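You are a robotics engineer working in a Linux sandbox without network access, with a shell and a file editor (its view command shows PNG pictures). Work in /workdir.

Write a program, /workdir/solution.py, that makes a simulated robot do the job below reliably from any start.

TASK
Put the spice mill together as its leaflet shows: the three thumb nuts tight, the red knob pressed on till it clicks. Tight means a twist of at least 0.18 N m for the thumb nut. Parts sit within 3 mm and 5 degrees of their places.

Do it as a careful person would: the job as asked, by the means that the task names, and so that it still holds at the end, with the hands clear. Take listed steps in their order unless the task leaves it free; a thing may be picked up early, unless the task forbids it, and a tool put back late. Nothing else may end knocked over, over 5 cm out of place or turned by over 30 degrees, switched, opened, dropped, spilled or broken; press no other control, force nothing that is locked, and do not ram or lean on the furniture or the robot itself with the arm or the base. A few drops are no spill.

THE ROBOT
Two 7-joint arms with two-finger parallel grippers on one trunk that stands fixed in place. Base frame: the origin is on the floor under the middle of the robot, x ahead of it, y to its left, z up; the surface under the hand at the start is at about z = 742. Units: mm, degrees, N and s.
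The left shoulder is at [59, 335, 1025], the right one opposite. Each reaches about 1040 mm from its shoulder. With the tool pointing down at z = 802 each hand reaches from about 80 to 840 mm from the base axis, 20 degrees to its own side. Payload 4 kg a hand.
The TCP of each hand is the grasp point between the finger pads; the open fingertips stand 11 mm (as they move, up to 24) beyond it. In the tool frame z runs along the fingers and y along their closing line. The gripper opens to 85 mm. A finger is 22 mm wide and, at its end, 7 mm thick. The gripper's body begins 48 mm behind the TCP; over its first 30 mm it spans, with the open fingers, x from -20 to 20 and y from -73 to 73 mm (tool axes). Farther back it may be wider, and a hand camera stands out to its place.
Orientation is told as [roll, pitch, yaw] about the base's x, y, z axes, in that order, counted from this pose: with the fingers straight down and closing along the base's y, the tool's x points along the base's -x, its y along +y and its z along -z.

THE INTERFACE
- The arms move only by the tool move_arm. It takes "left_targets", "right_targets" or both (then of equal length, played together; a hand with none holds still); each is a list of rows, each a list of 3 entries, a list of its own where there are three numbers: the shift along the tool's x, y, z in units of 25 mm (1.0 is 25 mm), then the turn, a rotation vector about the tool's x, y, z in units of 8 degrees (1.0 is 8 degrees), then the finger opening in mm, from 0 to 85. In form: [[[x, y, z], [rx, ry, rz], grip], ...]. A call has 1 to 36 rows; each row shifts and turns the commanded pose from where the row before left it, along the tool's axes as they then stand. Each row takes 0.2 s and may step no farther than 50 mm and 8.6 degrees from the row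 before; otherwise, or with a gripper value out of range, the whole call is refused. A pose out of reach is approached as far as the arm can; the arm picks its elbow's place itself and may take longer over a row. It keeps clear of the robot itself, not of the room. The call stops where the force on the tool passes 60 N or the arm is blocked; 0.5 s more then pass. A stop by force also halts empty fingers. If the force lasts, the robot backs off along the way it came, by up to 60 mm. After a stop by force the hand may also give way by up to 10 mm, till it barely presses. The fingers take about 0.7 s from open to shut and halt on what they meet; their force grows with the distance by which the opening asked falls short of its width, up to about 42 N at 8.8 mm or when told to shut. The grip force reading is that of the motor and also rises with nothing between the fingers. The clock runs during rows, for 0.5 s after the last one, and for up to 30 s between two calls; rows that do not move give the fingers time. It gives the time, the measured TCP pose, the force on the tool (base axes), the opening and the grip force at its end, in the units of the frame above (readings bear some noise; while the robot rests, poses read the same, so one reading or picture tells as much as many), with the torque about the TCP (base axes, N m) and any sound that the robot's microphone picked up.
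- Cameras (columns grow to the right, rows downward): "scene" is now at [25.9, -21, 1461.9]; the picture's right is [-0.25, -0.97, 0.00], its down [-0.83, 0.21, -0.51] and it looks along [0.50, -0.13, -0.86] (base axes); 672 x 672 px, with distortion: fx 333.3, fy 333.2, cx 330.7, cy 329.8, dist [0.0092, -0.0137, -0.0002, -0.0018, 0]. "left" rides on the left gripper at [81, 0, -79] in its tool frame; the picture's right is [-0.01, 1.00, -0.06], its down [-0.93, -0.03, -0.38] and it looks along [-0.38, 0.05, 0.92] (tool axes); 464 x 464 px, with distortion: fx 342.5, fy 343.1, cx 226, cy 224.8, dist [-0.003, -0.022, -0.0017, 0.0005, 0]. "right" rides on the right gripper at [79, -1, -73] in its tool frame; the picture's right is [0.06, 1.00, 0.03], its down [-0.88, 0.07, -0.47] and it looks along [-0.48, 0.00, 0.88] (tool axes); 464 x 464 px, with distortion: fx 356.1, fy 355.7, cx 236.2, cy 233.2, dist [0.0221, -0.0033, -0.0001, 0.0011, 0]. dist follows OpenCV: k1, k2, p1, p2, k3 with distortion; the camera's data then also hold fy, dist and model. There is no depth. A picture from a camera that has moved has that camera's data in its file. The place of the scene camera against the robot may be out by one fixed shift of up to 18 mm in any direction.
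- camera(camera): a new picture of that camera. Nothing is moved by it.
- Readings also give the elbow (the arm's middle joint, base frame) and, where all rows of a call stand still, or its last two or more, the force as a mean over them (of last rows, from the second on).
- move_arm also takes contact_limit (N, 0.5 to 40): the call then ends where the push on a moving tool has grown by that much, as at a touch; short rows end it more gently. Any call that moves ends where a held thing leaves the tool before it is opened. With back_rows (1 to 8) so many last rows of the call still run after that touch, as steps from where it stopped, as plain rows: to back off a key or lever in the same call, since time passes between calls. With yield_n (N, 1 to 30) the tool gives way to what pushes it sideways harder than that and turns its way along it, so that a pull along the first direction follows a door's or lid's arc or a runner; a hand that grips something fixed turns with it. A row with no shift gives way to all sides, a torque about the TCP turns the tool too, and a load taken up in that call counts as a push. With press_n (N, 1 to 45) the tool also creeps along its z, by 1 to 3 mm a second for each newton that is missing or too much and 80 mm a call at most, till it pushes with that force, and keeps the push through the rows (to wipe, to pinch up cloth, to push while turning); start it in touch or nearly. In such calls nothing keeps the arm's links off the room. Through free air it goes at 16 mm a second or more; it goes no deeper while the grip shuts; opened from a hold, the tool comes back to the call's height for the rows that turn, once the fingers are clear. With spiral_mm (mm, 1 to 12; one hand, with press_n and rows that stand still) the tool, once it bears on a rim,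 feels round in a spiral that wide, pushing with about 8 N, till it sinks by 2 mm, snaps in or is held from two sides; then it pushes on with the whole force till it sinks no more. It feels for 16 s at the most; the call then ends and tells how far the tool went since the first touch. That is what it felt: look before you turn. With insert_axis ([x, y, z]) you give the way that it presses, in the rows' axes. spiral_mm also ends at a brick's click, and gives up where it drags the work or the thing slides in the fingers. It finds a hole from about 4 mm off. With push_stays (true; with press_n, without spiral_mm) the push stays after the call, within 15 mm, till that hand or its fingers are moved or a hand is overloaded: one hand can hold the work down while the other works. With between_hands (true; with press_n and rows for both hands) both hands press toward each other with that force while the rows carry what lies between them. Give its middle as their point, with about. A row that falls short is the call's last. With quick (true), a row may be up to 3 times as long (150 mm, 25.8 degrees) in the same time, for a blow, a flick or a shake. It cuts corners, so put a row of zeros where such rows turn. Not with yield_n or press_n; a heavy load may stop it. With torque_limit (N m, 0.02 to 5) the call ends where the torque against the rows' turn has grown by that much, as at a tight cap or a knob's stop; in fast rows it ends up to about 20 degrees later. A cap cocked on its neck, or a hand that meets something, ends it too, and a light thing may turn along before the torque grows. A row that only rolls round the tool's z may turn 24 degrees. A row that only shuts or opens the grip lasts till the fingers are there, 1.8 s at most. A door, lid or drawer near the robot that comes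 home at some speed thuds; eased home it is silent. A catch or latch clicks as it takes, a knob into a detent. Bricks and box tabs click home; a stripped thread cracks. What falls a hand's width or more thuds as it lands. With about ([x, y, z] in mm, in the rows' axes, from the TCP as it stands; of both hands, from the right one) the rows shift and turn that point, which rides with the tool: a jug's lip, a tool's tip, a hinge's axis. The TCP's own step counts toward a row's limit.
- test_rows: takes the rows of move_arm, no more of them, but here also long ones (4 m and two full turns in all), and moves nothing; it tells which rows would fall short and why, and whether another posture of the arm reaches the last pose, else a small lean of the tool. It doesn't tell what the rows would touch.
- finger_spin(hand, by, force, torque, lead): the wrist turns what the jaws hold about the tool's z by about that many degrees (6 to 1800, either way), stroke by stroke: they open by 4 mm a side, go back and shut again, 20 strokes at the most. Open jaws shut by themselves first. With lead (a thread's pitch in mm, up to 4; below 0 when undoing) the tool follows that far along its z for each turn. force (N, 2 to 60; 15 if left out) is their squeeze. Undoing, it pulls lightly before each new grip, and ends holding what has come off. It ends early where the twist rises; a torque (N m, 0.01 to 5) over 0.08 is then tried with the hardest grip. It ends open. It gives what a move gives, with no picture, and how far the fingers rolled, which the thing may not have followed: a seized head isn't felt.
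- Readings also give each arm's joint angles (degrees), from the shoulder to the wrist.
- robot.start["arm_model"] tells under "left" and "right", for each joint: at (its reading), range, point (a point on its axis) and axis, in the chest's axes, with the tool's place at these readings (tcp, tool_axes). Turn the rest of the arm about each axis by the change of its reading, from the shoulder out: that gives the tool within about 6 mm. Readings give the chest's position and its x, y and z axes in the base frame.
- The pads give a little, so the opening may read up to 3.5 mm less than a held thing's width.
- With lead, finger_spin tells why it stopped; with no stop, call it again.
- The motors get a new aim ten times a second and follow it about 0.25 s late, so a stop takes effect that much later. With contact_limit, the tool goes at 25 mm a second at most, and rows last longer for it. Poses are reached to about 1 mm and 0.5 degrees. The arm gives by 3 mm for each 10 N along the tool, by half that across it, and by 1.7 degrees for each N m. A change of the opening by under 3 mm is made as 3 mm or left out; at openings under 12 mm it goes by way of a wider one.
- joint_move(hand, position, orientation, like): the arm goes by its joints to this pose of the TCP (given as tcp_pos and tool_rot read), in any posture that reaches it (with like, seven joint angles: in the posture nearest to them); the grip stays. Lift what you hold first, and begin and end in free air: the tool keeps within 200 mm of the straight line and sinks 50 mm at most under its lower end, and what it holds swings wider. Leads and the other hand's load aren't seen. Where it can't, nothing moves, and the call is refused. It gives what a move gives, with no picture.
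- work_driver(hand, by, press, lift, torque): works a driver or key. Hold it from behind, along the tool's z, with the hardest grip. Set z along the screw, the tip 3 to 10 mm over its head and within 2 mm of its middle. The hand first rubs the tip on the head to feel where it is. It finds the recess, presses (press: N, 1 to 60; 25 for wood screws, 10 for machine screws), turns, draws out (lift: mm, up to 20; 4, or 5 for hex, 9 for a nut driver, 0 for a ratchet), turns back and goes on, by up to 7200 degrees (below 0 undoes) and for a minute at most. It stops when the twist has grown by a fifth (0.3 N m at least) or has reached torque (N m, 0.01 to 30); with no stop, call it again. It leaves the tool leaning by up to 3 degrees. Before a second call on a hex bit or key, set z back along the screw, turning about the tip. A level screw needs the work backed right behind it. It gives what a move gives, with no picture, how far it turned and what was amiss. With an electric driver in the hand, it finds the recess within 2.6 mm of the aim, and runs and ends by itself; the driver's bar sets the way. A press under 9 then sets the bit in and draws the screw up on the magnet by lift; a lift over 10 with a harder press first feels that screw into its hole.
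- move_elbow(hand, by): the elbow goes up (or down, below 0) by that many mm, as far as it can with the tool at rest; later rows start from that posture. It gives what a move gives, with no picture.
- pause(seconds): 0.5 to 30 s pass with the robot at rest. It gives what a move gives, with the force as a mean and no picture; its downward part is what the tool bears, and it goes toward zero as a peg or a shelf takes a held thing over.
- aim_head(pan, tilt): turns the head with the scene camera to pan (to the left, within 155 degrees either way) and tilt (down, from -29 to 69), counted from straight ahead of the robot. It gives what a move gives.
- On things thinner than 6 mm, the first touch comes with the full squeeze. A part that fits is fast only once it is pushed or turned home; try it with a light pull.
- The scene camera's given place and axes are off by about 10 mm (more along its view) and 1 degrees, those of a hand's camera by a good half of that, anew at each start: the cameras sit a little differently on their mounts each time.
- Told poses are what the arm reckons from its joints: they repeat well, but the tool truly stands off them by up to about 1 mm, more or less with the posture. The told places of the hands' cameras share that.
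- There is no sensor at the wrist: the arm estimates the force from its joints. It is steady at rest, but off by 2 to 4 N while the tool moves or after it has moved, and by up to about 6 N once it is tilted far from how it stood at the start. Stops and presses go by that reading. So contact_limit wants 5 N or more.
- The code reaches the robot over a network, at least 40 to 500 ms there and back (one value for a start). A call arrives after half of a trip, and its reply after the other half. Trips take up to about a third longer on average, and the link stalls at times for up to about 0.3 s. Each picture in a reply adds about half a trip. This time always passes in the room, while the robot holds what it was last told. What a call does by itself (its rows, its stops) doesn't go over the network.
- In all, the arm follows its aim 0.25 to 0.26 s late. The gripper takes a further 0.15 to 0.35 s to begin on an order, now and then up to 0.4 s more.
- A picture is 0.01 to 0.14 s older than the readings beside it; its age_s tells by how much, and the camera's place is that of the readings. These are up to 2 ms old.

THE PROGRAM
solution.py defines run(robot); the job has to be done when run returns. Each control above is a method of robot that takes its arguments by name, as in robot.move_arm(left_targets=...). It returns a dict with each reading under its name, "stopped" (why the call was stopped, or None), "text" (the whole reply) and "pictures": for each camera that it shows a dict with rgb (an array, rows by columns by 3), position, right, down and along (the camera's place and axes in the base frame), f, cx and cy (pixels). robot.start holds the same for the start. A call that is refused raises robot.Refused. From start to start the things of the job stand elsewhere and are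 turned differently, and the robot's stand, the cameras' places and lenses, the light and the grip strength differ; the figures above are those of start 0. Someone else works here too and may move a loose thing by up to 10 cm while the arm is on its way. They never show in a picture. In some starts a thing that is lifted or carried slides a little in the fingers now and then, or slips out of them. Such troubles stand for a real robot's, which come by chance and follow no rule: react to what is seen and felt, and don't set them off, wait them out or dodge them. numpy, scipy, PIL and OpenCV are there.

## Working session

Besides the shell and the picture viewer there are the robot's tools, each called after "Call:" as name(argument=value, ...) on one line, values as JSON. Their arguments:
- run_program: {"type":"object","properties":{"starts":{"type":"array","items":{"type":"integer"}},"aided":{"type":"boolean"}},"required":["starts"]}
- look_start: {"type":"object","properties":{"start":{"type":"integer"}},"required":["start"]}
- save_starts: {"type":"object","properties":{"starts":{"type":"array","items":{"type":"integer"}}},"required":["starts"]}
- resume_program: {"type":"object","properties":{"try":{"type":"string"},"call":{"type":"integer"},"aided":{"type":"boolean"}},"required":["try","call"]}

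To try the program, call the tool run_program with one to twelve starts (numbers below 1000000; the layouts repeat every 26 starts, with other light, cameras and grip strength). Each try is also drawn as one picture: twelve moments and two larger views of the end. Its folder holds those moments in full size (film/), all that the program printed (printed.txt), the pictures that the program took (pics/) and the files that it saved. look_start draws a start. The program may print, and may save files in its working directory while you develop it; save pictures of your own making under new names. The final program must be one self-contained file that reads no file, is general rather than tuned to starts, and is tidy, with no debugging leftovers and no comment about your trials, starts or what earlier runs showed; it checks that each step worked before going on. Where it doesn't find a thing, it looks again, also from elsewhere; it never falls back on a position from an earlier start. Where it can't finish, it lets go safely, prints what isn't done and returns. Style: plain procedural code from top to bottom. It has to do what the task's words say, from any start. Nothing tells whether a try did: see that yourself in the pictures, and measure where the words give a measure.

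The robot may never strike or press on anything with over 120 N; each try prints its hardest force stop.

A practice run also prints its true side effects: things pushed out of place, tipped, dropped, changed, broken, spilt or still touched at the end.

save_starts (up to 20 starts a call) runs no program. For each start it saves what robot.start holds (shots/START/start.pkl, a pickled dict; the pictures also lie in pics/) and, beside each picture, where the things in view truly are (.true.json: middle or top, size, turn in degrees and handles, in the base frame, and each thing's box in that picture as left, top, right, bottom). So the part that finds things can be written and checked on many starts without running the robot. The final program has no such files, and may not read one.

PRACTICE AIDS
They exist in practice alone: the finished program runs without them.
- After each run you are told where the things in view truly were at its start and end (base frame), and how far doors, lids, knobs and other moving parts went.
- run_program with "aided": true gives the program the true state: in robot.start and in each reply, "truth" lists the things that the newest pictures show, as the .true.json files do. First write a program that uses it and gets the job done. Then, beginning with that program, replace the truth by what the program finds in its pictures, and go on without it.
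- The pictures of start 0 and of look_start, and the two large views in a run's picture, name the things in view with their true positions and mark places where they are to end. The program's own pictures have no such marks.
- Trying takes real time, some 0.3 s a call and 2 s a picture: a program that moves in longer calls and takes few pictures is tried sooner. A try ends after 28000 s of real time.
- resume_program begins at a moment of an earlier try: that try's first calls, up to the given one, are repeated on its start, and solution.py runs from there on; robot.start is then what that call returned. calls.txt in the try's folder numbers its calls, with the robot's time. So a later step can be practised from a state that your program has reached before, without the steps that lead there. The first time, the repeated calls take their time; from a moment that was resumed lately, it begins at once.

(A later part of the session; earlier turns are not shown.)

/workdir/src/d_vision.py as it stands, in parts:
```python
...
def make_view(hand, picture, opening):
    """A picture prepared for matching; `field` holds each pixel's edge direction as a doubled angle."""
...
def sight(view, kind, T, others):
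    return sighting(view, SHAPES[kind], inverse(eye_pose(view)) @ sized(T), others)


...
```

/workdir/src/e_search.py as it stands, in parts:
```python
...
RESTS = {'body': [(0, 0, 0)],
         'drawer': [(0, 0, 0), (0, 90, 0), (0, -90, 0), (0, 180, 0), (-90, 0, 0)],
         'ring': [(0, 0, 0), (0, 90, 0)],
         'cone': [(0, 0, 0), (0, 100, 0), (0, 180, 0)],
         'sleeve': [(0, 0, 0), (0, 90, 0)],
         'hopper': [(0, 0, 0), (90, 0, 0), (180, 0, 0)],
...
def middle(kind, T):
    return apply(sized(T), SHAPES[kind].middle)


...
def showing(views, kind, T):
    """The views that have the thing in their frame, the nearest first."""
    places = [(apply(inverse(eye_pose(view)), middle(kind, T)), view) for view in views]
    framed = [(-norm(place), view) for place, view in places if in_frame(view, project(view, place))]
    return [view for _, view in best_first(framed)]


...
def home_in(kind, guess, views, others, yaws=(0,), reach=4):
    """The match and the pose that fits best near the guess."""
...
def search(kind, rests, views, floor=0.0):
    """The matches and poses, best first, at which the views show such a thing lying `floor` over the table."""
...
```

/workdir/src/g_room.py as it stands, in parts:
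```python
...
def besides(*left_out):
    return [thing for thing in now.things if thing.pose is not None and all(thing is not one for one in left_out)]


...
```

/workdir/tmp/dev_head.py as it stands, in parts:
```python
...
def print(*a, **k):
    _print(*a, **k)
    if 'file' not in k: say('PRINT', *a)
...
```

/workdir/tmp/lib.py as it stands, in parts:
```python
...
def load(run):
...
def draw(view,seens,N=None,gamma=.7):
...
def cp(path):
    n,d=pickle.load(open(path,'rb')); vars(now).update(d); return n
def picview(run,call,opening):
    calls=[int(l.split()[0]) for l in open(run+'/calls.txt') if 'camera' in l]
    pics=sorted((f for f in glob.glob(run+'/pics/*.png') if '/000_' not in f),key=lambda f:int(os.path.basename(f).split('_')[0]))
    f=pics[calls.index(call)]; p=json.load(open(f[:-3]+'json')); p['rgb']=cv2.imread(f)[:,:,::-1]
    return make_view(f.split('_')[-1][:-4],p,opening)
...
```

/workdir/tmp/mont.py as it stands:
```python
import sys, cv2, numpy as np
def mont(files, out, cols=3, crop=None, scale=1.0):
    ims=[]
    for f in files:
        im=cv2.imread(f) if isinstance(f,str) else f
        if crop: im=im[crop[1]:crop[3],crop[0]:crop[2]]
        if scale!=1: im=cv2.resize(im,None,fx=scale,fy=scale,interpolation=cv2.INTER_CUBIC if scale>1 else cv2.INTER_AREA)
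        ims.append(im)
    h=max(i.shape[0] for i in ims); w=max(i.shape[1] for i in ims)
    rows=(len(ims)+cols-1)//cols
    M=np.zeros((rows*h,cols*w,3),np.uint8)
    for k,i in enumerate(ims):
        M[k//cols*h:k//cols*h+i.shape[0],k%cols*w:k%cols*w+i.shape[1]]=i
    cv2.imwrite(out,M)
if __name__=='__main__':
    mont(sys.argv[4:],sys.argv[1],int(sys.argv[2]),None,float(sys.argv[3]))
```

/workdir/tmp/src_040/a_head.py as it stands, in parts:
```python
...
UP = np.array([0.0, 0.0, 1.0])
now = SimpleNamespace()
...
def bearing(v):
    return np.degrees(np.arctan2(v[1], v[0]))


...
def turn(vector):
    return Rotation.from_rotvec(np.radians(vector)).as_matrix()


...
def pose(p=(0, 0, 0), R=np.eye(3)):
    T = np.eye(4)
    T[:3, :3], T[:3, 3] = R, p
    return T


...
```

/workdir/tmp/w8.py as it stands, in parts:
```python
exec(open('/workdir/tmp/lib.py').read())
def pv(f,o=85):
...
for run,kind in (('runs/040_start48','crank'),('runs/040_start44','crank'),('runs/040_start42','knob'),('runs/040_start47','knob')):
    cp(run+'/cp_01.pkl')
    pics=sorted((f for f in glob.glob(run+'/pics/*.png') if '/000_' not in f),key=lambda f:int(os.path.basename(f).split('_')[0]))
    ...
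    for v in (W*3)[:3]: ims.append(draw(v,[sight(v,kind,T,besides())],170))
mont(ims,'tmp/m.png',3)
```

```bash
cd /workdir && python3 tmp/chk.py runs/041*; awk '{print} /DONE shut_drawer/{exit}' runs/041_start56/log.txt | grep -v "> move_elbow\|joint_move" | cut -c1-170
```

```text
041_start52 s0.97 11 dra 1.5 rin 0.8 con 0.9 sle 1.0 hop 0.9 cov 0.8 cra 0.8 nut 0.6 nut 0.6 nut 0.8 kno 2.0
041_start53 s0.92 11 dra 1.1 rin 0.3 con 0.6 sle 0.9 hop 0.3 cov 1.2 cra 1.0 nut 0.5 nut 0.6 nut 0.9 kno 2.4 ![0.4 2.4 0.1] t0.0
041_start54 s1.06 11 dra 0.9 rin 0.4 con 0.7 sle 0.5 hop 0.5 cov 0.7 cra 0.7 nut 1.0 nut 0.9 nut 0.5 kno 1.4
041_start55 s1.03 11 dra 0.4 rin 0.5 con 1.1 sle 0.5 hop 0.7 cov 0.6 cra 0.7 nut 1.2 nut 1.5 nut 0.6 kno 0.6
041_start56 s0.95 11 dra 0.3 rin 0.9 con 0.8 sle 0.8 hop 0.8 cov 0.7 cra 0.7 nut 1.0 nut 0.7 nut 1.0 kno 1.6
041_start57 s1.02 11 dra 1.2 rin 1.2 con 0.5 sle 0.4 hop 0.4 cov 0.5 cra 0.6 nut 0.4 nut 0.5 nut 0.3 kno 1.1
041_start58 s1.02 11 dra 1.0 rin 1.0 con 0.9 sle 1.2 hop 1.0 cov 1.2 cra 1.2 nut 0.8 nut 0.6 nut 1.1 kno 2.3 ![-0.9  1.8  1.1] t0.0
041_start59 s0.97 11 dra 0.8 rin 0.6 con 0.7 sle 0.7 hop 0.7 cov 0.9 cra 1.1 nut 0.7 nut 1.2 nut 0.6 kno 1.6
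041_start60 s1.07 9 dra 394.6 ![-334.2 -209.7   -8. ] t0.0 rin 312.0 ![-275.9  132.4  -61. ] t0.0 con 292.3 ![-239.4 -156.1  -61.4] t0.0 sle 256.5 ![-239.2  -18.7  -90.7] t0.0 hop 273.9 ![234.4 128.1 -60.7] t0.0 cov 221.5 ![  99.1 -164.1 -110.9] t180.0 cra 193.1 ![ 139.6  -24.4 -131.1] t0.0 nut 327.2 ![316.3  50.8 -66.4] t0.0 kno 358.3 ![-253.5 -208.5 -143.7] t81.0
041_start61 s1.04 11 dra 0.7 rin 1.3 con 0.6 sle 1.1 hop 1.0 cov 1.0 cra 0.8 nut 0.6 nut 0.8 nut 1.1 kno 2.1
041_start62 s0.98 11 dra 1.3 rin 0.7 con 0.8 sle 0.7 hop 0.7 cov 1.5 cra 1.4 nut 0.9 nut 0.6 nut 0.6 kno 1.1
041_start63 s1.03 11 dra 1.0 rin 1.0 con 0.9 sle 0.9 hop 1.0 cov 1.4 cra 1.2 nut 0.1 nut 0.5 nut 0.8 kno 1.6
  76  145    > aim_head {'pan': 0, 'tilt': 45}  [-0.6, 1.7, 1.3]
  77  146 leaflet 0.55 [ 780.5  -120.5   747.76] -89.67 430.4 None
  77  146 checkpoint 01
  77  146 DONE take_stock
  77  146 checkpoint 02
  77  146 DONE make_room
  80  185   fit 1 look_at drawer 0.35 [ 0.07 -0.1  -0.14] [-0.   -0.    0.02] true [14.2  2.5  0.3] tilt 0
  80  185   fit 2 overturned drawer 0.27 [ 0.06  0.07 -0.  ] [-0.   -0.   -0.04] true [14.1  2.4  0.3] tilt 0
  80  185    flip -0.13
  80  185   fit 3 look_at drawer 0.35 [ 0.09 -0.   -0.14] [-0.   -0.   -0.03] true [14.1  2.5  0.4] tilt 0
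  83  189   fit 4 look_at drawer 0.36 [-0.14  0.07  0.26] [ 0.  -0.   0.1] true [14.2  2.4  0.2] tilt 0
  83  189   fit 5 overturned drawer 0.32 [0.01 0.13 0.19] [-0.    0.   -0.03] true [14.2  2.3 -0. ] tilt 0
  83  189    flip -0.09
  83  189   fit 6 look_at drawer 0.36 [-0.06 -0.02  0.07] [ 0.   -0.    0.03] true [14.3  2.4  0.1] tilt 0
  87  196   fit 7 measure_hold drawer 0.33 [-0.02  0.1   0.04] [ 0.02 -0.1  -0.03] true [13.9  2.2  0.6] tilt 0
  87  196   fit 8 measure_hold drawer 0.32 [0.08 0.01 0.  ] [ 0.04 -0.2   0.  ] true [13.8  2.2  0.6] tilt 0
  87  196    hold drawer 0.0 0.33 0.32 [0.06 0.11 0.04] 0.3
  91  205   fit 9 measure_hold drawer 0.32 [ 0.05 -0.07  0.01] [-0.05  0.03  0.05] true [  0.6 -15.3   0.6] tilt 0
  91  205   fit 10 measure_hold drawer 0.31 [ 0.1  -0.11  0.25] [0.1  0.01 0.  ] true [  0.5 -15.2   0.8] tilt 0
  91  205    hold drawer 0.33 0.32 0.31 [ 0.16 -0.19 -0.24] 0.08
  91  205   fit 11 measure body 0.61 [ 0.55 -0.69 -0.04] [-0.   -0.    0.08] true [ 0.3  0.7 -0. ] tilt 0
  91  205   fit 12 measure body 0.61 [-0.19  0.11  0.09] [-0.  -0.   0.1] true [ 0.2  0.7 -0.1] tilt 0
  91  205   fit 13 measure body 0.61 [-0.01  0.05  0.12] [-0. -0. -0.] true [ 0.2  0.6 -0.2] tilt 0
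  96  210    > move_arm {'contact_limit': 6} stopped in row 7 (right hand): touch [0.0, -0.5, 1.5]
  97  212    > move_arm {'contact_limit': 6} stopped in row 6 (right hand): touch [-1.8, 0.5, 1.1]
 102  217    > move_arm {'contact_limit': 6} stopped in row 7 (right hand): touch [-0.1, 1.0, 0.6]
 103  219    > move_arm {'contact_limit': 6} stopped in row 7 (right hand): touch [0.5, 1.9, 0.8]
 106  224    > move_arm {'contact_limit': 6} stopped in row 8 (right hand): touch [-0.6, 2.5, 0.9]
 107  226    > move_arm {'contact_limit': 6} stopped in row 8 (right hand): touch [0.5, 1.3, 0.1]
 108  228    > move_arm {'contact_limit': 6} stopped in row 7 (right hand): touch [0.4, 2.2, 0.6]
 109  230    > move_arm {'contact_limit': 6} stopped in row 8 (right hand): touch [0.1, 0.7, 0.5]
 110  232    > move_arm {'contact_limit': 6} stopped in row 9 (right hand): touch [0.1, 0.5, 0.7]
 111  234    > move_arm {'contact_limit': 6} stopped in row 7 (right hand): touch [-1.3, 0.8, 0.8]
 115  240    > move_arm {'contact_limit': 6} stopped in row 12 (right hand): touch [-0.2, 0.0, -0.8]
 116  243    > move_arm {'contact_limit': 6} stopped in row 7 (right hand): touch [0.2, 1.1, 0.1]
 117  245    > move_arm {'contact_limit': 6} stopped in row 6 (right hand): touch [0.3, 0.5, 0.4]
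 117  247 PRINT Setback: the drawer does not go in
 120  253   fit 14 measure_hold drawer 0.02 [ 0.07  0.01 -0.  ] [ 0.    0.   -0.06] true [ 6.6  0.4 19.3] tilt 36
 120  253   fit 15 measure_hold drawer 0.10 [ 0.09  0.1  -0.1 ] [ 0.02 -0.12 -0.  ] true [ 6.8  0.3 31.1] tilt 36
 120  253    hold drawer 0.32 0.02 0.1 [ -0.06   0.07 -11.75] 9.12
 121  253    > move_arm {'contact_limit': 6} stopped in row 13 (right hand): touch [1.5, 0.6, 0.6]
 122  257    > move_arm {'contact_limit': 6} stopped in row 5 (right hand): touch [0.5, 0.9, 1.1]
 132  283   fit 16 look_at drawer 0.34 [-0.   -0.49 -0.15] [-0.    0.   -0.56] true [14.7  2.1 -0.3] tilt 0
 132  283   fit 17 overturned drawer 0.26 [-0.19 -0.09 -0.01] [-0.    0.    0.16] true [14.9  2.2 -0.3] tilt 0
 132  283    flip -0.13
 132  283   fit 18 look_at drawer 0.37 [ 0.13 -0.04 -0.39] [-0.    0.    0.06] true [14.6  2.1  0.1] tilt 0
 135  287   fit 19 look_at drawer 0.32 [ 0.12 -0.27 -0.27] [-0.    0.   -0.13] true [14.4  2.4  0.3] tilt 0
 135  287   fit 20 overturned drawer 0.26 [-0.04 -0.02  0.09] [-0.    0.    0.09] true [14.5  2.4  0.2] tilt 0
 135  287    flip -0.11
 135  287   fit 21 look_at drawer 0.35 [ 0.09  0.09 -0.14] [-0.    0.    0.02] true [14.3  2.3  0.5] tilt 0
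 142  297   fit 22 measure_hold drawer 0.34 [-0.43  0.11 -0.09] [0.01 0.05 0.08] true [15.1  2.4  0.6] tilt 0
 142  297   fit 23 measure_hold drawer 0.35 [ 0.05  0.01 -0.09] [-0.    0.02 -0.  ] true [15.1  2.4  0.7] tilt 0
 142  297    hold drawer 0.0 0.34 0.35 [-0.38  0.12 -0.18] 0.11
 148  312   fit 24 measure_hold drawer 0.26 [-0.13  0.03 -0.05] [ 0.03  0.01 -0.26] true [  3.3 -13.7   1.3] tilt 0
 148  312   fit 25 measure_hold drawer 0.28 [-0.08  0.43  0.28] [0.14 0.01 0.  ] true [  3.4 -13.6   1.5] tilt 0
 148  312    hold drawer 0.34 0.26 0.28 [-0.17 -0.14 -0.27] 0.31
 148  312   fit 26 measure body 0.09 [-0.34 -0.31  0.33] [ 0.   -0.    0.14] true [  1.5 -15.1  -0.6] tilt 0
 148  312   fit 27 measure body 0.18 [ 0.15 -0.3   0.02] [-0.    0.   -0.11] true [  2.7 -11.9  -0.3] tilt 0
 148  312   fit 28 measure body 0.19 [ 0.06 -0.22  0.01] [-0.    0.   -0.02] true [  2.6 -11.7  -0.3] tilt 0
 148  312   fit 29 measure body 0.66 [ 0.29 -0.29 -0.51] [0.   0.   0.16] true [ 2.5 -0.7  0.3] tilt 0
 148  312   fit 30 measure body 0.67 [ 0.03 -0.3  -0.56] [0.   0.   0.06] true [ 2.5 -0.4  0.8] tilt 0
 160  330   fit 31 measure body 0.25 [ 0.7  -1.   -0.54] [-0.    0.   -0.17] true [ 1.8 -6.4  1.4] tilt 0
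 160  330   fit 32 measure body 0.40 [ 0.02 -1.34 -0.48] [-0.   -0.    0.17] true [ 0.9 -2.8  1.3] tilt 0
 160  330   fit 33 measure body 0.43 [-0.06 -0.94 -0.42] [ 0.  -0.   0.4] true [ 0.9 -1.9  1.7] tilt 0
 160  330   fit 34 measure body 0.64 [ 0.36 -0.75 -0.44] [0.   0.   0.27] true [ 1.3 -0.2  1.3] tilt 0
 160  330   fit 35 measure body 0.64 [-0.01 -0.22 -0.17] [0.   0.   0.04] true [ 1.3 -0.   1.4] tilt 0
 163  337    > move_arm {'contact_limit': 6} stopped in row 32 (left hand): touch [-0.5, 1.0, 1.1]
 164  346 drawer short -0.26
 168  350   fit 36 gap_of drawer 0.06 [ 0.4  -0.07  0.03] [-0.    0.01 -0.  ] true [1.4 0.2 1.4] tilt 0
 168  350    gap drawer [-1.09  0.73 -0.7 ] 0.06
 179  373   fit 37 measure body 0.48 [ 0.08 -0.39  0.49] [ 0.   -0.   -0.07] true [ 2.2 -0.6  0.9] tilt 0
 179  373   fit 38 measure body 0.48 [0.04 0.07 0.39] [ 0.   -0.   -0.13] true [ 2.3 -0.3  1. ] tilt 0
 179  373   fit 39 measure body 0.49 [0.06 0.03 0.19] [ 0.   -0.   -0.07] true [ 2.2 -0.3  0.8] tilt 0
 179  373   fit 40 gap_of drawer 0.50 [-0.01 -0.11  0.19] [-0. -0. -0.] true [1.6 1.6 0.6] tilt 0
 179  373    gap drawer [-0.69  0.89 -1.31] 0.5
 179  373 checkpoint 03
 179  373 DONE shut_drawer
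```

```bash
cd /workdir && grep -v "> move_elbow\|joint_move\|fit_leaning\|measure_hold" runs/041_start60/log.txt | cut -c1-200 | head -90
```

```text
  76  147    > aim_head {'pan': 0, 'tilt': 45}  [0.7, 0.4, -1.1]
  77  149 leaflet 0.57 [ 845.   -128.    736.64] -94.67 447.12 None
  77  149 finds [(0.39, [822.0, 183.0, 747.0], 0), (0.39, [822.0, 183.0, 747.0], 0), (0.19, [454.0, -113.0, 747.0], 0), (0.19, [454.0, -113.0, 747.0], 0), (0.19, [668.0, 73.0, 746.0], 0), (0.19, [668.
  86  196   fit 1 inspect ring 0.28 [-0.01 -0.    0.07] [-0. -0.  0.] true [ 0.3  1.1 11.4] tilt 0
  86  196   fit 2 inspect ring 0.29 [ 0.06  0.01 -0.01] [-0.    0.    0.01] true [-0.6  1.1 11.5] tilt 0
  86  196    flip -inf
  86  196 inspect ring 0.45 10.2 true [-0.7  1.   4.1] tilt 0
  86  196 finds [(0.38, [610.0, -285.0, 743.0], 172), (0.33, [632.0, -290.0, 743.0], 172), (0.31, [607.0, -286.0, 743.0], 172), (0.3, [591.0, -283.0, 743.0], 172), (0.29, [630.0, -289.0, 743.0], 172),
  97  250   fit 6 inspect crank 0.32 [0.09 0.03 0.01] [-0.   -0.   -0.12] true [ 0.2  1.2 17.3] tilt 0
  97  250   fit 7 inspect crank 0.22 [-0.36  0.01 -0.17] [ 0.    0.   -0.18] true [ 0.6  1.7 17.3] tilt 0
  97  250   fit 8 inspect crank 0.20 [-0.67 -0.16 -0.11] [-0.    0.   -0.06] true [23.  -2.9 17.4] tilt 0
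  97  250   fit 9 inspect crank 0.17 [-0.08  0.06 -0.08] [-0.   -0.   -0.04] true [-0.7 -2.5 11.5] tilt 0
  97  250   fit 10 inspect crank 0.16 [-0.1   0.11 -0.14] [ 0.    0.   -0.13] true [-0.9  2.1 11.8] tilt 0
  97  250    flip -inf
  97  250 inspect crank 0.5 177.62 true [-1.   0.5 14.1] tilt 0
  97  250 finds [(0.31, [759.0, 421.0, 750.0], 81), (0.26, [757.0, 424.0, 750.0], 81), (0.26, [666.0, 67.0, 750.0], 80), (0.25, [665.0, 72.0, 750.0], 80), (0.2, [668.0, 59.0, 755.0], 180), (0.19, [668
 106  282   fit 14 inspect knob 0.15 [-0.11  0.11 -0.04] [ 0.    0.   -0.38] true [ -93.6 -351.3   11.2] tilt 81
 106  282   fit 15 inspect knob 0.19 [-0.12 -0.13  0.08] [0.  0.  1.1] true [ -91.9 -355.7   11. ] tilt 81
 106  282    flip -inf
 106  282 inspect knob 0.29 93.38 true [ -93.5 -357.4   10.3] tilt 81
 114  304   fit 19 inspect knob 0.33 [-0.38  0.25  0.04] [0.   0.   0.56] true [ 0.9  1.3 11. ] tilt 81
 114  304   fit 20 inspect knob 0.18 [0.13 0.03 0.01] [0.   0.   0.75] true [ 0.6 -2.8 11.1] tilt 81
 114  304   fit 21 inspect knob 0.13 [ 0.34  0.44 -0.12] [-0. -0.  0.] true [-2.5  7.3  6.5] tilt 81
 114  304   fit 22 inspect knob 0.12 [ 0.25  0.45 -0.1 ] [-0.  0.  0.] true [-2.3  7.4  6.4] tilt 81
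 114  304   fit 23 inspect knob 0.27 [ 0.22 -0.07 -0.05] [-0.  0.  0.] true [-1.9  3.9  6.4] tilt 81
 114  304   fit 24 inspect knob 0.26 [ 0.2   0.22 -0.09] [-0.  0.  0.] true [-1.9  4.1  6.5] tilt 81
 114  304    flip -inf
 114  304 inspect knob 0.41 91.52 true [ 1.  -0.6  2.1] tilt 81
 114  304 finds [(0.39, [451.0, -116.0, 744.0], 0), (0.38, [451.0, -115.0, 744.0], 0), (0.29, [607.0, -330.0, 744.0], 0), (0.29, [607.0, -329.0, 744.0], 0), (0.27, [451.0, -115.0, 744.0], 180), (0.27,
 125  339   fit 28 inspect nut 0.31 [ 0.07 -0.02  0.08] [ 0. -0.  0.] true [ 0.2  2.1 11.6] tilt 0
 125  339   fit 29 inspect nut 0.30 [ 0.11 -0.07  0.09] [ 0. -0.  0.] true [ 0.2  2.2 11.7] tilt 0
 125  339   fit 30 inspect nut 0.19 [ 0.02 -0.16  0.24] [-0. -0. -0.] true [ 0.3  2.2 11.5] tilt 0
 125  339   fit 31 inspect nut 0.19 [ 0.02 -0.19  0.18] [-0. -0.  0.] true [ 0.3  2.3 11.5] tilt 0
 125  339   fit 32 overturned nut 0.19 [ 0.23 -0.12  0.14] [-0.  0. -0.] true [ 0.7  2.2 11.5] tilt 0
 125  339    flip -0.02
 125  339 inspect nut 0.31 0.0 true [ 0.2  2.1 11.6] tilt 0
 133  360   fit 36 inspect nut 0.24 [ 0.68 -0.2  -0.06] [-0. -0. -0.] true [ 0.6  2.3 11.6] tilt 0
 133  360   fit 37 inspect nut 0.24 [ 0.61 -0.23 -0.07] [-0. -0. -0.] true [ 0.7  2.3 11.6] tilt 0
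 133  360   fit 38 inspect nut 0.11 [ 0.38  0.08 -0.  ] [-0.  0.  0.] true [ 1.8  3.9 11.6] tilt 0
 133  360   fit 39 inspect nut 0.12 [ 0.37 -0.04 -0.07] [0. 0. 0.] true [ 1.8  3.2 11.6] tilt 0
 133  360   fit 40 overturned nut 0.19 [-0.03 -0.07  0.11] [-0. -0. -0.] true [-0.8  3.2 11.5] tilt 0
 133  360    flip 0.05
 133  360 inspect nut 0.36 163.85 true [ 0.1  0.4 -0.2] tilt 0
 133  360 finds [(0.39, [451.0, -116.0, 744.0], 0), (0.38, [451.0, -115.0, 744.0], 0), (0.27, [451.0, -115.0, 744.0], 180), (0.27, [451.0, -115.0, 744.0], 180), (0.19, [760.0, -286.0, 752.0], 180), (0
 144  395   fit 44 inspect nut 0.31 [ 0.12 -0.07  0.12] [-0. -0.  0.] true [ 0.1  2.2 11.6] tilt 0
 144  395   fit 45 inspect nut 0.31 [ 0.16 -0.08  0.14] [-0. -0.  0.] true [ 0.1  2.2 11.6] tilt 0
 144  395   fit 46 inspect nut 0.19 [ 0.2  -0.04  0.03] [-0.  0.  0.] true [ 0.1  2.9 11.7] tilt 0
 144  395   fit 47 inspect nut 0.20 [ 0.15 -0.22  0.23] [-0. -0.  0.] true [ 0.2  2.3 11.5] tilt 0
 144  395   fit 48 overturned nut 0.19 [ 0.09 -0.23  0.2 ] [-0. -0.  0.] true [ 0.   2.4 11.4] tilt 0
 144  395    flip -0.02
 144  395 inspect nut 0.31 0.0 true [ 0.1  2.2 11.6] tilt 0
 153  418   fit 52 inspect nut 0.17 [-0.02 -0.09 -0.04] [ 0. -0.  0.] true [-149.4  -45.     3.7] tilt 0
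 153  418   fit 53 inspect nut 0.24 [ 0.02  0.26 -0.03] [-0.  0.  0.] true [-147.8  -43.4    3.7] tilt 0
 153  418   fit 54 inspect nut 0.24 [-0.07  0.32 -0.  ] [-0.  0. -0.] true [-147.7  -43.5    3.8] tilt 0
 153  418   fit 55 inspect nut 0.16 [-0.08 -0.09 -0.07] [0. 0. 0.] true [-149.2  -45.1    3.7] tilt 0
 153  418   fit 56 overturned nut 0.17 [ 0.06 -0.06 -0.06] [ 0. -0. -0.] true [-149.5  -45.     3.8] tilt 0
 153  418    flip 0.02
 153  418 inspect nut 0.24 180.0 true [-149.5  -45.     3.8] tilt 0
 153  418 finds [(0.34, [510.0, 170.0, 753.0], 0), (0.34, [510.0, 170.0, 753.0], 0), (0.21, [620.0, -205.0, 758.0], 100), (0.21, [671.0, -52.0, 818.0], 100)]
 165  456   fit 60 inspect cone 0.24 [ 0.01 -0.25  0.09] [ 0.  0. -0.] true [-0.5  2.  10.8] tilt 0
 165  456   fit 61 inspect cone 0.24 [ 0.01 -0.2   0.06] [0. 0. 0.] true [-0.5  1.9 10.9] tilt 0
 165  456   fit 62 overturned cone 0.20 [ 0.13 -0.16  0.09] [-0.  0. -0.] true [ 0.2  2.2 10.7] tilt 0
 165  456    flip -0.04
 165  456 inspect cone 0.24 0.0 true [-0.5  2.  10.8] tilt 0
 175  482   fit 66 inspect cone 0.14 [-0.32  0.06  0.05] [ 0.   -0.   -1.15] true [-114.   374.2    5.9] tilt 0
 175  482    flip -inf
 175  482 inspect cone 0.28 77.16 true [-114.   375.4    9.2] tilt 0
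 185  506   fit 70 inspect cone 0.14 [-0.31  0.27  0.02] [0.  0.  0.9] true [-162.7  222.7  -53.8] tilt 0
 185  506    flip -inf
 185  506 inspect cone 0.14 100.0 true [-162.7  222.7  -53.8] tilt 0
 185  506 finds [(0.42, [653.0, 158.0, 758.0], 0), (0.42, [652.0, 158.0, 758.0], 0), (0.38, [508.0, 172.0, 758.0], 0), (0.37, [508.0, 172.0, 758.0], 0), (0.26, [646.0, -197.0, 813.0], 90), (0.25, [646
 195  535   fit 74 inspect sleeve 0.39 [ 0.08 -0.1   0.09] [-0. -0.  0.] true [-0.2  0.4 11.4] tilt 0
 195  535   fit 75 inspect sleeve 0.39 [0.38 0.18 0.05] [-0.   -0.    0.01] true [-0.1  0.4 11.5] tilt 0
 195  535    flip -inf
 195  535 inspect sleeve 0.39 0.0 true [-0.1  0.4 11.5] tilt 0
 195  535 checkpoint 01
 195  535 DONE take_stock
 224  585 finds [(0.38, [451.0, -116.0, 744.0], 0), (0.38, [451.0, -116.0, 744.0], 0), (0.27, [451.0, -115.0, 744.0], 180), (0.26, [451.0, -115.0, 744.0], 180), (0.25, [512.0, 166.0, 744.0], 180), (0.
 237  624   fit 79 inspect nut 0.27 [0.   0.11 0.18] [-0.    0.   -0.01] true [-0.6  2.  11.5] tilt 0
 237  624   fit 80 inspect nut 0.27 [0.03 0.21 0.16] [-0.    0.   -0.01] true [-0.6  1.9 11.5] tilt 0
 237  624   fit 81 inspect nut 0.18 [ 0.02 -0.01  0.07] [ 0. -0. -0.] true [-0.3  2.  11.7] tilt 0
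 237  624   fit 82 inspect nut 0.17 [ 0.1  -0.04  0.02] [-0. -0. -0.] true [-0.3  2.1 11.7] tilt 0
 237  624   fit 83 overturned nut 0.17 [-0.15  0.   -0.  ] [-0.  0. -0.] true [-0.5  2.  11.5] tilt 0
 237  624    flip 0.0
 237  624 inspect nut 0.35 176.78 true [ 1.2  0.8 -2.7] tilt 0
 267  678 finds [(0.34, [510.0, 171.0, 753.0], 0), (0.34, [510.0, 170.0, 753.0], 0), (0.23, [620.0, -205.0, 758.0], 100), (0.2, [645.0, -40.0, 758.0], 100), (0.19, [671.0, -52.0, 818.0], 100), (0.19, 
 282  719   fit 87 inspect cone 0.26 [0.11 0.12 0.01] [0. 0. 0.] true [-0.4  2.2 10.9] tilt 0
 282  719   fit 88 inspect cone 0.26 [-0.01 -0.33  0.04] [-0.  0.  0.] true [-0.4  1.8 10.9] tilt 0
 282  719   fit 89 inspect cone 0.15 [-0.01 -0.12 -0.05] [-0. -0. -0.] true [ 1.9 -0.8 10.9] tilt 0
 282  719   fit 90 inspect cone 0.15 [-0.02  0.09 -0.09] [-0. -0. -0.] true [ 1.9 -1.1 11. ] tilt 0
```

```bash
cd /workdir && cat > tmp/x1.py <<'EOF'
exec(open('/workdir/tmp/lib.py').read())
def pv(f,o=85):
    p=json.load(open(f[:-3]+'json')); p['rgb']=cv2.imread(f)[:,:,::-1]
    return make_view(f.split('_')[-1][:-4],p,o)
ims=[]
run,kind='runs/041_start56','drawer'
cp(run+'/cp_01.pkl')
pics=sorted((f for f in glob.glob(run+'/pics/*.png') if '/000_' not in f),key=lambda f:int(os.path.basename(f).split('_')[0]))
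V=[pv(f) for f in pics[8:20]]
i=[t.kind for t in now.things].index(kind); T=now.things[i].pose
for t in now.things[i:]: t.pose=None
for s,F in search(kind,RESTS[kind][:1],V): print(s,middle(kind,F),bearing(F[:3,0]))
true=T@pose(R=turn(180*UP))
for P in (T,true):
    s,P=home_in(kind,P,V,besides()); W=showing(V,kind,P)
    print(s,[(len(sight(v,kind,P,besides()).points),sight(v,kind,P,besides()).whole) for v in W])
    for v in (W*3)[:3]: ims.append(draw(v,[sight(v,kind,P,besides())],190))
mont(ims,'tmp/m.png',3)
EOF
python3 tmp/x1.py
```

```text
0.3424976062533236 [423.96  51.44 762.85] -78.85209092064753
0.32621803746758155 [439.53  53.21 763.28] 103.15536674794517
0.18502421161264887 [825.04  84.35 763.4 ] -88.02468891185072
0.353489562012134 [(384, 384), (386, 472), (408, 429)]
0.4324838693928369 [(384, 384), (474, 512), (408, 429)]
```

View /workdir/tmp/m.png

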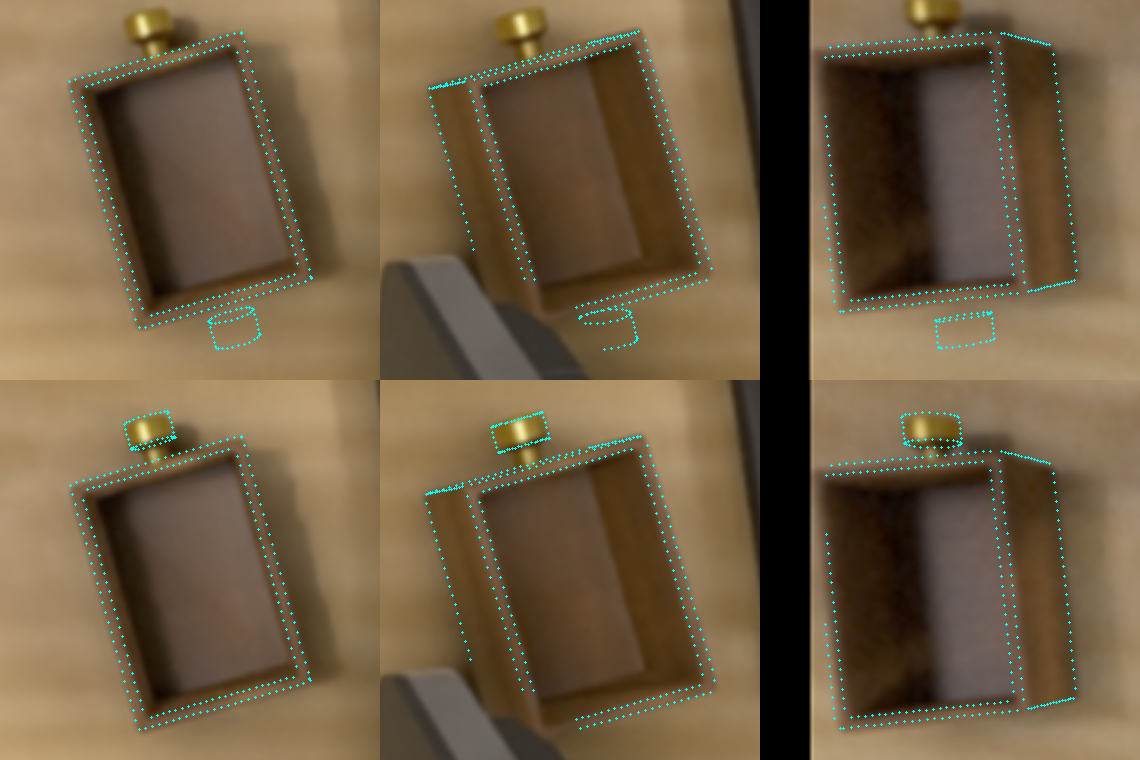

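```bash
cd /workdir && ls && wc -l src/*.py && cat src/a_head.py src/e_search.py src/f_calibrate.py
```

```text
__pycache__
pics
runs
shots
solution.py
src
start0
tmp
   99 src/a_head.py
  152 src/b_shapes.py
  137 src/c_motion.py
  174 src/d_vision.py
  227 src/e_search.py
   45 src/f_calibrate.py
  299 src/g_room.py
  334 src/h_handling.py
  406 src/i_steps.py
   74 src/j_run.py
 1947 total
"""Assemble the spice mill in the leaflet's order.

Things are found by fitting edge models of them to the hand cameras' pictures. Lengths are in mm,
angles in degrees, and a pose is a 4 x 4 matrix in the base frame.
"""
import functools
import itertools
from types import SimpleNamespace

import cv2
import numpy as np
from scipy.fft import fft2, ifft2
from scipy.spatial.transform import Rotation

HANDS = ('left', 'right')
SIDE = {'left': 1, 'right': -1}
UP = np.array([0.0, 0.0, 1.0])

now = SimpleNamespace()


class GiveUp(Exception):
    """The job cannot be carried on."""


class Setback(Exception):
    """A step went wrong and may be tried again."""


# ---------------------------------------------------------------- poses

def wrap(angle):
    return (angle + 180.0) % 360.0 - 180.0


def norm(v):
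    return np.linalg.norm(v, axis=-1)


def unit(v):
    return v / (norm(v)[..., None] + 1e-9)


def bearing(v):
    return np.degrees(np.arctan2(v[1], v[0]))


def angle_between(a, b):
    return float(np.degrees(np.arccos(np.clip(unit(a) @ unit(b), -1, 1))))


def turn(vector):
    return Rotation.from_rotvec(np.radians(vector)).as_matrix()


def turn_vector(R):
    return np.degrees(Rotation.from_matrix(R).as_rotvec())


def pose(p=(0, 0, 0), R=np.eye(3)):
    T = np.eye(4)
    T[:3, :3], T[:3, 3] = R, p
    return T


def inverse(T):
    return pose(-T[:3, 3] @ T[:3, :3], T[:3, :3].T)


def apply(T, points):
    return np.asarray(points, float) @ T[:3, :3].T + T[:3, 3]


def shifted(T, by):
    return pose(T[:3, 3] + by, T[:3, :3])


def turned_about(T, point, vector):
    R = turn(vector)
    return pose(point + R @ (T[:3, 3] - point), R @ T[:3, :3])


def between(A, B, share):
    swing = turn_vector(B[:3, :3] @ A[:3, :3].T)
    return pose(A[:3, 3] + share * (B[:3, 3] - A[:3, 3]), turn(share * swing) @ A[:3, :3])


def apart(A, B):
    return norm(A[:3, 3] - B[:3, 3]), norm(turn_vector(A[:3, :3].T @ B[:3, :3]))


def hand_axes(heading, lean=0.0, roll=0.0):
    """Fingers down, the camera on the side `heading`; `lean` swings the fingers toward that side."""
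    return Rotation.from_euler('xyz', [roll, lean, heading + 180], degrees=True).as_matrix() * [-1, 1, -1]


def swing_onto(a, b):
    """The shortest turn that takes direction a to direction b."""
    return unit(np.cross(a, b)) * angle_between(a, b)


# ---------------------------------------------------------------- the table from above

CELL, MAP_CORNER = 2.0, np.array([200.0, -700.0])
MAP = np.dstack(np.meshgrid(np.arange(420) * CELL, np.arange(700) * CELL)) + MAP_CORNER


def cells(points):
    return (np.asarray(points)[..., :2] - MAP_CORNER) / CELL


def disc(radius):
    size = 2 * int(round(radius / CELL)) + 1
    return cv2.getStructuringElement(cv2.MORPH_ELLIPSE, (size, size))


def fill_hull(image, pixels, value=1):
    cv2.fillConvexPoly(image, cv2.convexHull(np.round(pixels * 16).astype(np.int32)), value, shift=4)
    return image


def footprint(kind, T, size=MAP.shape[:2]):
    image = np.zeros(size, np.uint8)
    for solid in SHAPES[kind].solids:
        fill_hull(image, cells(apply(sized(T), solid.hull)))
    return image


def silhouette(view, solids, T):
    image = np.zeros(view.rgb.shape[:2], np.uint8)
    for solid in solids:
        fill_hull(image, project(view, apply(inverse(eye_pose(view)) @ T, solid.hull)))
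    return image


def map_points(height):
    return np.dstack([MAP, np.full(MAP.shape[:2], now.table + height)]).astype(np.float32)


def map_pixels(view, height, others):
    """Where the view shows each cell of the map at this height over the table, and whether it does."""
    pixels = project(view, cv2.transform(map_points(height), inverse(eye_pose(view))[:3]))
    covered = silhouette(view, view.fingers, view.tool)
    for other in others:
        covered |= silhouette(view, SHAPES[other.kind].solids, sized(other.pose))
    covered[[0, -1]] = covered[:, [0, -1]] = 1
    return pixels, sample(cv2.dilate(covered, np.ones((9, 9))), pixels, cv2.INTER_NEAREST) == 0


def edge_map(views, height, others):
    """The edges at this height that the views agree on, as doubled angles."""
    total, count = 0.0, 0.7
    for view in views:
        pixels, shown = map_pixels(view, height, others)
        field, right = sample(view.field, pixels), np.radians(bearing(eye_pose(view)[:3, 0]))
        total = total + shown * (field[..., 0] - 1j * field[..., 1]) * np.exp(2j * right)
        count = count + shown
    return (total / count).astype(np.complex64)


def bare_table(views):
    """The cells of the map where some view shows nothing but the table's own colour."""
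    bare = np.zeros(MAP.shape[:2], bool)
    for view in views:
        pixels, shown = map_pixels(view, 0, [])
        colour = np.log(sample(view.rgb, pixels) + np.float32(8))
        usual = colour[shown & (abs(MAP[..., 0] - 600) < 250) & (abs(MAP[..., 1] + 50) < 500)]
        low, high = np.percentile(usual.sum(1), [45, 85])
        wood = np.median(usual[(usual.sum(1) >= low) & (usual.sum(1) <= high)], axis=0)
        now.wood[view.hand].append(wood)
        light = (colour - wood).mean(2, keepdims=True)
        bare |= shown & (np.hypot(norm(colour - wood - light) / 0.13, np.minimum(light[..., 0], 0) / 0.9) < 1)
    return bare


def hue(views, kind, T):
    """How much redder and how much yellower than the table a thing at this pose looks."""
    colours = []
    for view in views:
        inside = silhouette(view, SHAPES[kind].solids, sized(T)) > silhouette(view, view.fingers, view.tool)
        if inside.sum() > 100:
            colours.append(np.log(view.rgb[inside] + 8.0) - np.median(now.wood[view.hand], axis=0))
    red, green, blue = np.vstack(colours or [np.zeros(3)]).T
    return np.median(red - green), np.median(green - blue)


# ---------------------------------------------------------------- finding things

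ROUND = ('ring', 'cone', 'sleeve', 'cover', 'nut', 'knob')

# The ways each thing can lie, as turns from its upright pose; the likeliest comes first.
RESTS = {'body': [(0, 0, 0)],
         'drawer': [(0, 0, 0), (0, 90, 0), (0, -90, 0), (0, 180, 0), (-90, 0, 0)],
         'ring': [(0, 0, 0), (0, 90, 0)],
         'cone': [(0, 0, 0), (0, 100, 0), (0, 180, 0)],
         'sleeve': [(0, 0, 0), (0, 90, 0)],
         'hopper': [(0, 0, 0), (90, 0, 0), (180, 0, 0)],
         'cover': [(0, 0, 0), (0, 180, 0), (0, 146, 0)],
         'crank': [(0, 0, 0), (90, 0, 0), (-90, 0, 0), (179.6, 0, 11.9)],
         'nut': [(0, 0, 0), (0, 180, 0), (0, 90, 0)],
         'knob': [(0, 80.5, 0), (0, 0, 0), (0, 180, 0)]}

# The match at which a thing counts as found at first sight.
FOUND = {'body': 0.3, 'drawer': 0.33, 'hopper': 0.38, 'crank': 0.38, 'cover': 0.4, 'ring': 0.4, 'knob': 0.46,
         'nut': 0.44, 'cone': 0.4, 'sleeve': 0.48}
# The plainer end of these things also fits a picture of the other end fairly well. This evens that out.
UPRIGHT_BONUS = {'nut': -0.1, 'drawer': 0.05}


def middle(kind, T):
    return apply(sized(T), SHAPES[kind].middle)


def underside(kind, T):
    return apply(sized(T), SHAPES[kind].hull)[:, 2].min()


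def resting(kind, R, place, floor=0.0):
    """The pose of a thing with these axes and its middle over `place`, lying `floor` over the table."""
    T = pose(R=R)
    return shifted(T, np.r_[place[:2] - middle(kind, T)[:2], now.table + floor - underside(kind, T)])


def showing(views, kind, T):
    """The views that have the thing in their frame, the nearest first."""
    places = [(apply(inverse(eye_pose(view)), middle(kind, T)), view) for view in views]
    framed = [(-norm(place), view) for place, view in places if in_frame(view, project(view, place))]
    return [view for _, view in best_first(framed)]


def refine(kind, T, views, others, spread=(5, 5, 0.3, 0.01, 0.01, 5), reaches=(5, 3, 2, 2), axes=np.eye(3)):
    """The match and the pose that fits the views best. `spread` is for shifts along and turns about the axes."""
    centre, backs = middle(kind, T), [inverse(eye_pose(view)) for view in views]

    def changed(x):
        return shifted(turned_about(T, centre, axes @ x[3:]), axes @ x[:3])

    def placings(x):
        return np.reshape(backs, (-1, 4, 4)) @ sized(changed(x))

    found = changed(fit([(view, SHAPES[kind], others) for view in views], placings, spread, reaches))
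    return match([sight(view, kind, found, others) for view in views]), found


def proposals(kind, rest, views, others, count, floor=0.0, allowed=True):
    """Poses at which the thing's outline from above fits the map's edges best."""
    form, T = SHAPES[kind], sized(resting(kind, turn(rest), np.zeros(2), floor))
    eye = apply(np.linalg.inv(T), (0, 0, now.table + 350))
    edges = outline(form, eye)
    edges = edges[~hidden(edges[:, :3], eye, form.solids, 0.25)]
    points, along = apply(T, edges[:, :3]), unit(edges[:, 3:] @ T[:3, :3].T)
    levels = np.round((points[:, 2] - now.table) / 4) * 4
    spectra = {level: fft2(edge_map(views, level, others)) for level in set(levels) if np.mean(levels == level) > 0.08}
    step = 10 if form.radius < 45 else 4
    best, best_yaw = np.zeros((2, *MAP.shape[:2]))
    for yaw in [0] if kind in ROUND and rest[1] % 180 == 0 else range(0, 360, step):
        places = np.round(points @ turn(yaw * UP).T / CELL).astype(int)
        directions = -((along @ turn(yaw * UP).T) @ [1, 1j, 0]) ** 2
        total = 0
        for level, spectrum in spectra.items():
            stamp, here = np.zeros_like(spectrum), levels == level
            np.add.at(stamp, (places[here, 1], places[here, 0]), directions[here])
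            total = total + spectrum * fft2(stamp).conj()
        score = ifft2(total).real / len(points)
        best_yaw[score > best], best = yaw, np.maximum(best, score)
    peaks = np.argwhere((best == cv2.dilate(best, disc(10))) & (best > 0.05) & allowed)
    peaks = sorted(map(tuple, peaks), key=lambda cell: -best[cell])[:count]
    return [resting(kind, turn(best_yaw[cell] * UP) @ turn(rest), MAP[cell], floor) for cell in peaks]


def home_in(kind, guess, views, others, yaws=(0,), reach=4):
    """The match and the pose that fits best near the guess."""
    views, tried = showing(views, kind, guess)[:5], []
    for yaw in yaws:
        T = turned_about(guess, middle(kind, guess), yaw * UP)
        score, shift = slide([sight(view, kind, T, others) for view in views], grid(reach, 0.8))
        tried.append((score, shifted(T, shift)))
    return refine(kind, best_first(tried)[0][1], views, others)


def fit_leaning(kind, guess, views, others):
    """The match and the pose of a part that may lie askew on something, near the guess."""
    guesses = [shifted(guess, 7 * UP)]
    for swings, shifts in ((grid(21, 7), grid(14, 2, 10)), (grid(4, 4, 8), grid(4.5, 1.5, 3))):
        tried = []
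        for guess, swing in itertools.product(guesses, swings):
            T = turned_about(guess, middle(kind, guess), swing)
            score, shift = slide([thinned(sight(view, kind, T, others), 2) for view in views], shifts)
            tried.append((score, shifted(T, shift)))
        guesses = [T for _, T in best_first(tried)[:3]]
    return best_first([refine(kind, T, views, others, (3, 3, 3, 6, 6, 6)) for T in guesses])[0]


def overturned(kind, score, T, views, others):
    """By how much the thing fits better on its other end than with this match at pose T, and its pose then."""
    half_turns = [rest for rest in RESTS[kind] if 180 in rest]
    if not half_turns or abs(T[2, 2]) < 0.94:
        return -np.inf, T
    guess = resting(kind, T[:3, :3] @ turn(half_turns[0]), middle(kind, T), underside(kind, T) - now.table)
    rival, flipped = home_in(kind, guess, views, others, reach=5)
    return rival - score - UPRIGHT_BONUS.get(kind, 0) * T[2, 2], flipped


def looks_right(kind, T, views):
    redder, yellower = hue(views, kind, T)
    if kind in ('ring', 'cone', 'sleeve', 'crank'):
        return -0.4 < redder < 0.3 and yellower < 0.35
    return {'cover': redder < -0.2, 'knob': redder > 0.3, 'nut': -0.2 < redder < 0.42 and yellower > 0}.get(kind, True)


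def search(kind, rests, views, floor=0.0):
    """The matches and poses, best first, at which the views show such a thing lying `floor` over the table."""
    def weight(T):
        sightings = [sight(view, kind, T, others) for view in showing(views, kind, T)]
        return max([min(1, len(seen.points) / (0.65 * seen.whole)) for seen in sightings], default=0)

    others = besides()
    heights = height_map(others, 0) - floor
    covering = besides(now.body) if floor else others
    reach = np.minimum(*(norm(MAP - shoulder(hand)[:2]) for hand in HANDS))
    allowed = (abs(heights) < 6.5) & (leaflet_gaps(map_points(0)) > -12) & (reach < 950)
    found = [home_in(kind, guess, views, others, [yaw]) for rest in rests
             for guess in proposals(kind, rest, views, covering, 4, floor, allowed) for yaw in (0, 180)]
    found = best_first([(score * weight(T), T) for score, T in found])
    return [(score, T) for score, T in found if score > 0.18 and looks_right(kind, T, views)
            and np.mean(heights[footprint(kind, T) > 0] > 6.5) < 0.3]


# ---------------------------------------------------------------- the cameras, the table's height and the mill's size

def fit_to_fingers(hand, views):
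    """Correct the camera's place on the hand by where it sees the finger pads."""
    subjects = [(view, finger_shape(view.opening), None) for view in views]
    told = now.told_mount[hand]
    _, shift = slide([sighting(view, form, inverse(told)) for view, form, _ in subjects], grid(14, 1.4, 20))
    rough = shifted(told, -shift @ views[0].tool[:3, :3])
    change = fit(subjects, lambda x: [inverse(moved_by(rough, x))] * len(views), [5] * 3 + [0.1] * 3, (5, 4, 3, 2, 2))
    now.mount[hand] = moved_by(rough, change)
    return match([sighting(view, form, inverse(now.mount[hand])) for view, form, _ in subjects])


def size_up_body(views):
    """Find the body while its size and the table's height are still unknown. Returns its pose and match."""
    tried = []
    for now.scale in np.arange(0.9, 1.11, 0.04):
        for guess in proposals('body', RESTS['body'][0], views, [], 2):
            near = showing(views, 'body', guess)[:5]
            for yaw in (-3, 0, 3, 177, 180, 183):
                T = turned_about(guess, middle('body', guess) / 2 + guess[:3, 3] / 2, yaw * UP)
                score, shift = slide([thinned(sight(view, 'body', T, []), 4) for view in near], grid(15, 2.5, 18))
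                tried.append((score, shifted(T, shift), now.scale))
    fitted = [fit_body(T, scale, showing(views, 'body', T), []) for _, T, scale in best_first(tried)[:6]]
    return best_first(fitted)[0]


def fit_body(guess, scale, views, finger_views):
    """Fit the body's pose and size and the cameras' mounts all at once. Returns the match and these three."""
    def state(x):
        mounts = {hand: moved_by(np.eye(4), change) @ now.mount[hand] for hand, change in zip(HANDS, (x[:6], x[6:12]))}
        return moved_by(guess, [*x[12:15], 0, 0, x[15]]), scale + x[16] / 100, mounts

    def placings(x):
        body, size, mounts = state(x)
        return ([inverse(shifted(view.tool, slack) @ mounts[view.hand]) @ sized(body, size)
                 for view, slack in zip(views, x[17:].reshape(-1, 3))]
                + [inverse(mounts[view.hand]) for view in finger_views])

    subjects = [(view, SHAPES['body'], []) for view in views]
    subjects += [(view, finger_shape(view.opening), None) for view in finger_views]
    x = fit(subjects, placings, [1] * 12 + [9] * 5 + [0.3] * 3 * len(views), (8, 6, 5, 4, 3, 2, 2))
    return match([sighting(view, SHAPES['body'], placing, []) for view, placing in zip(views, placings(x))]), *state(x)
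```

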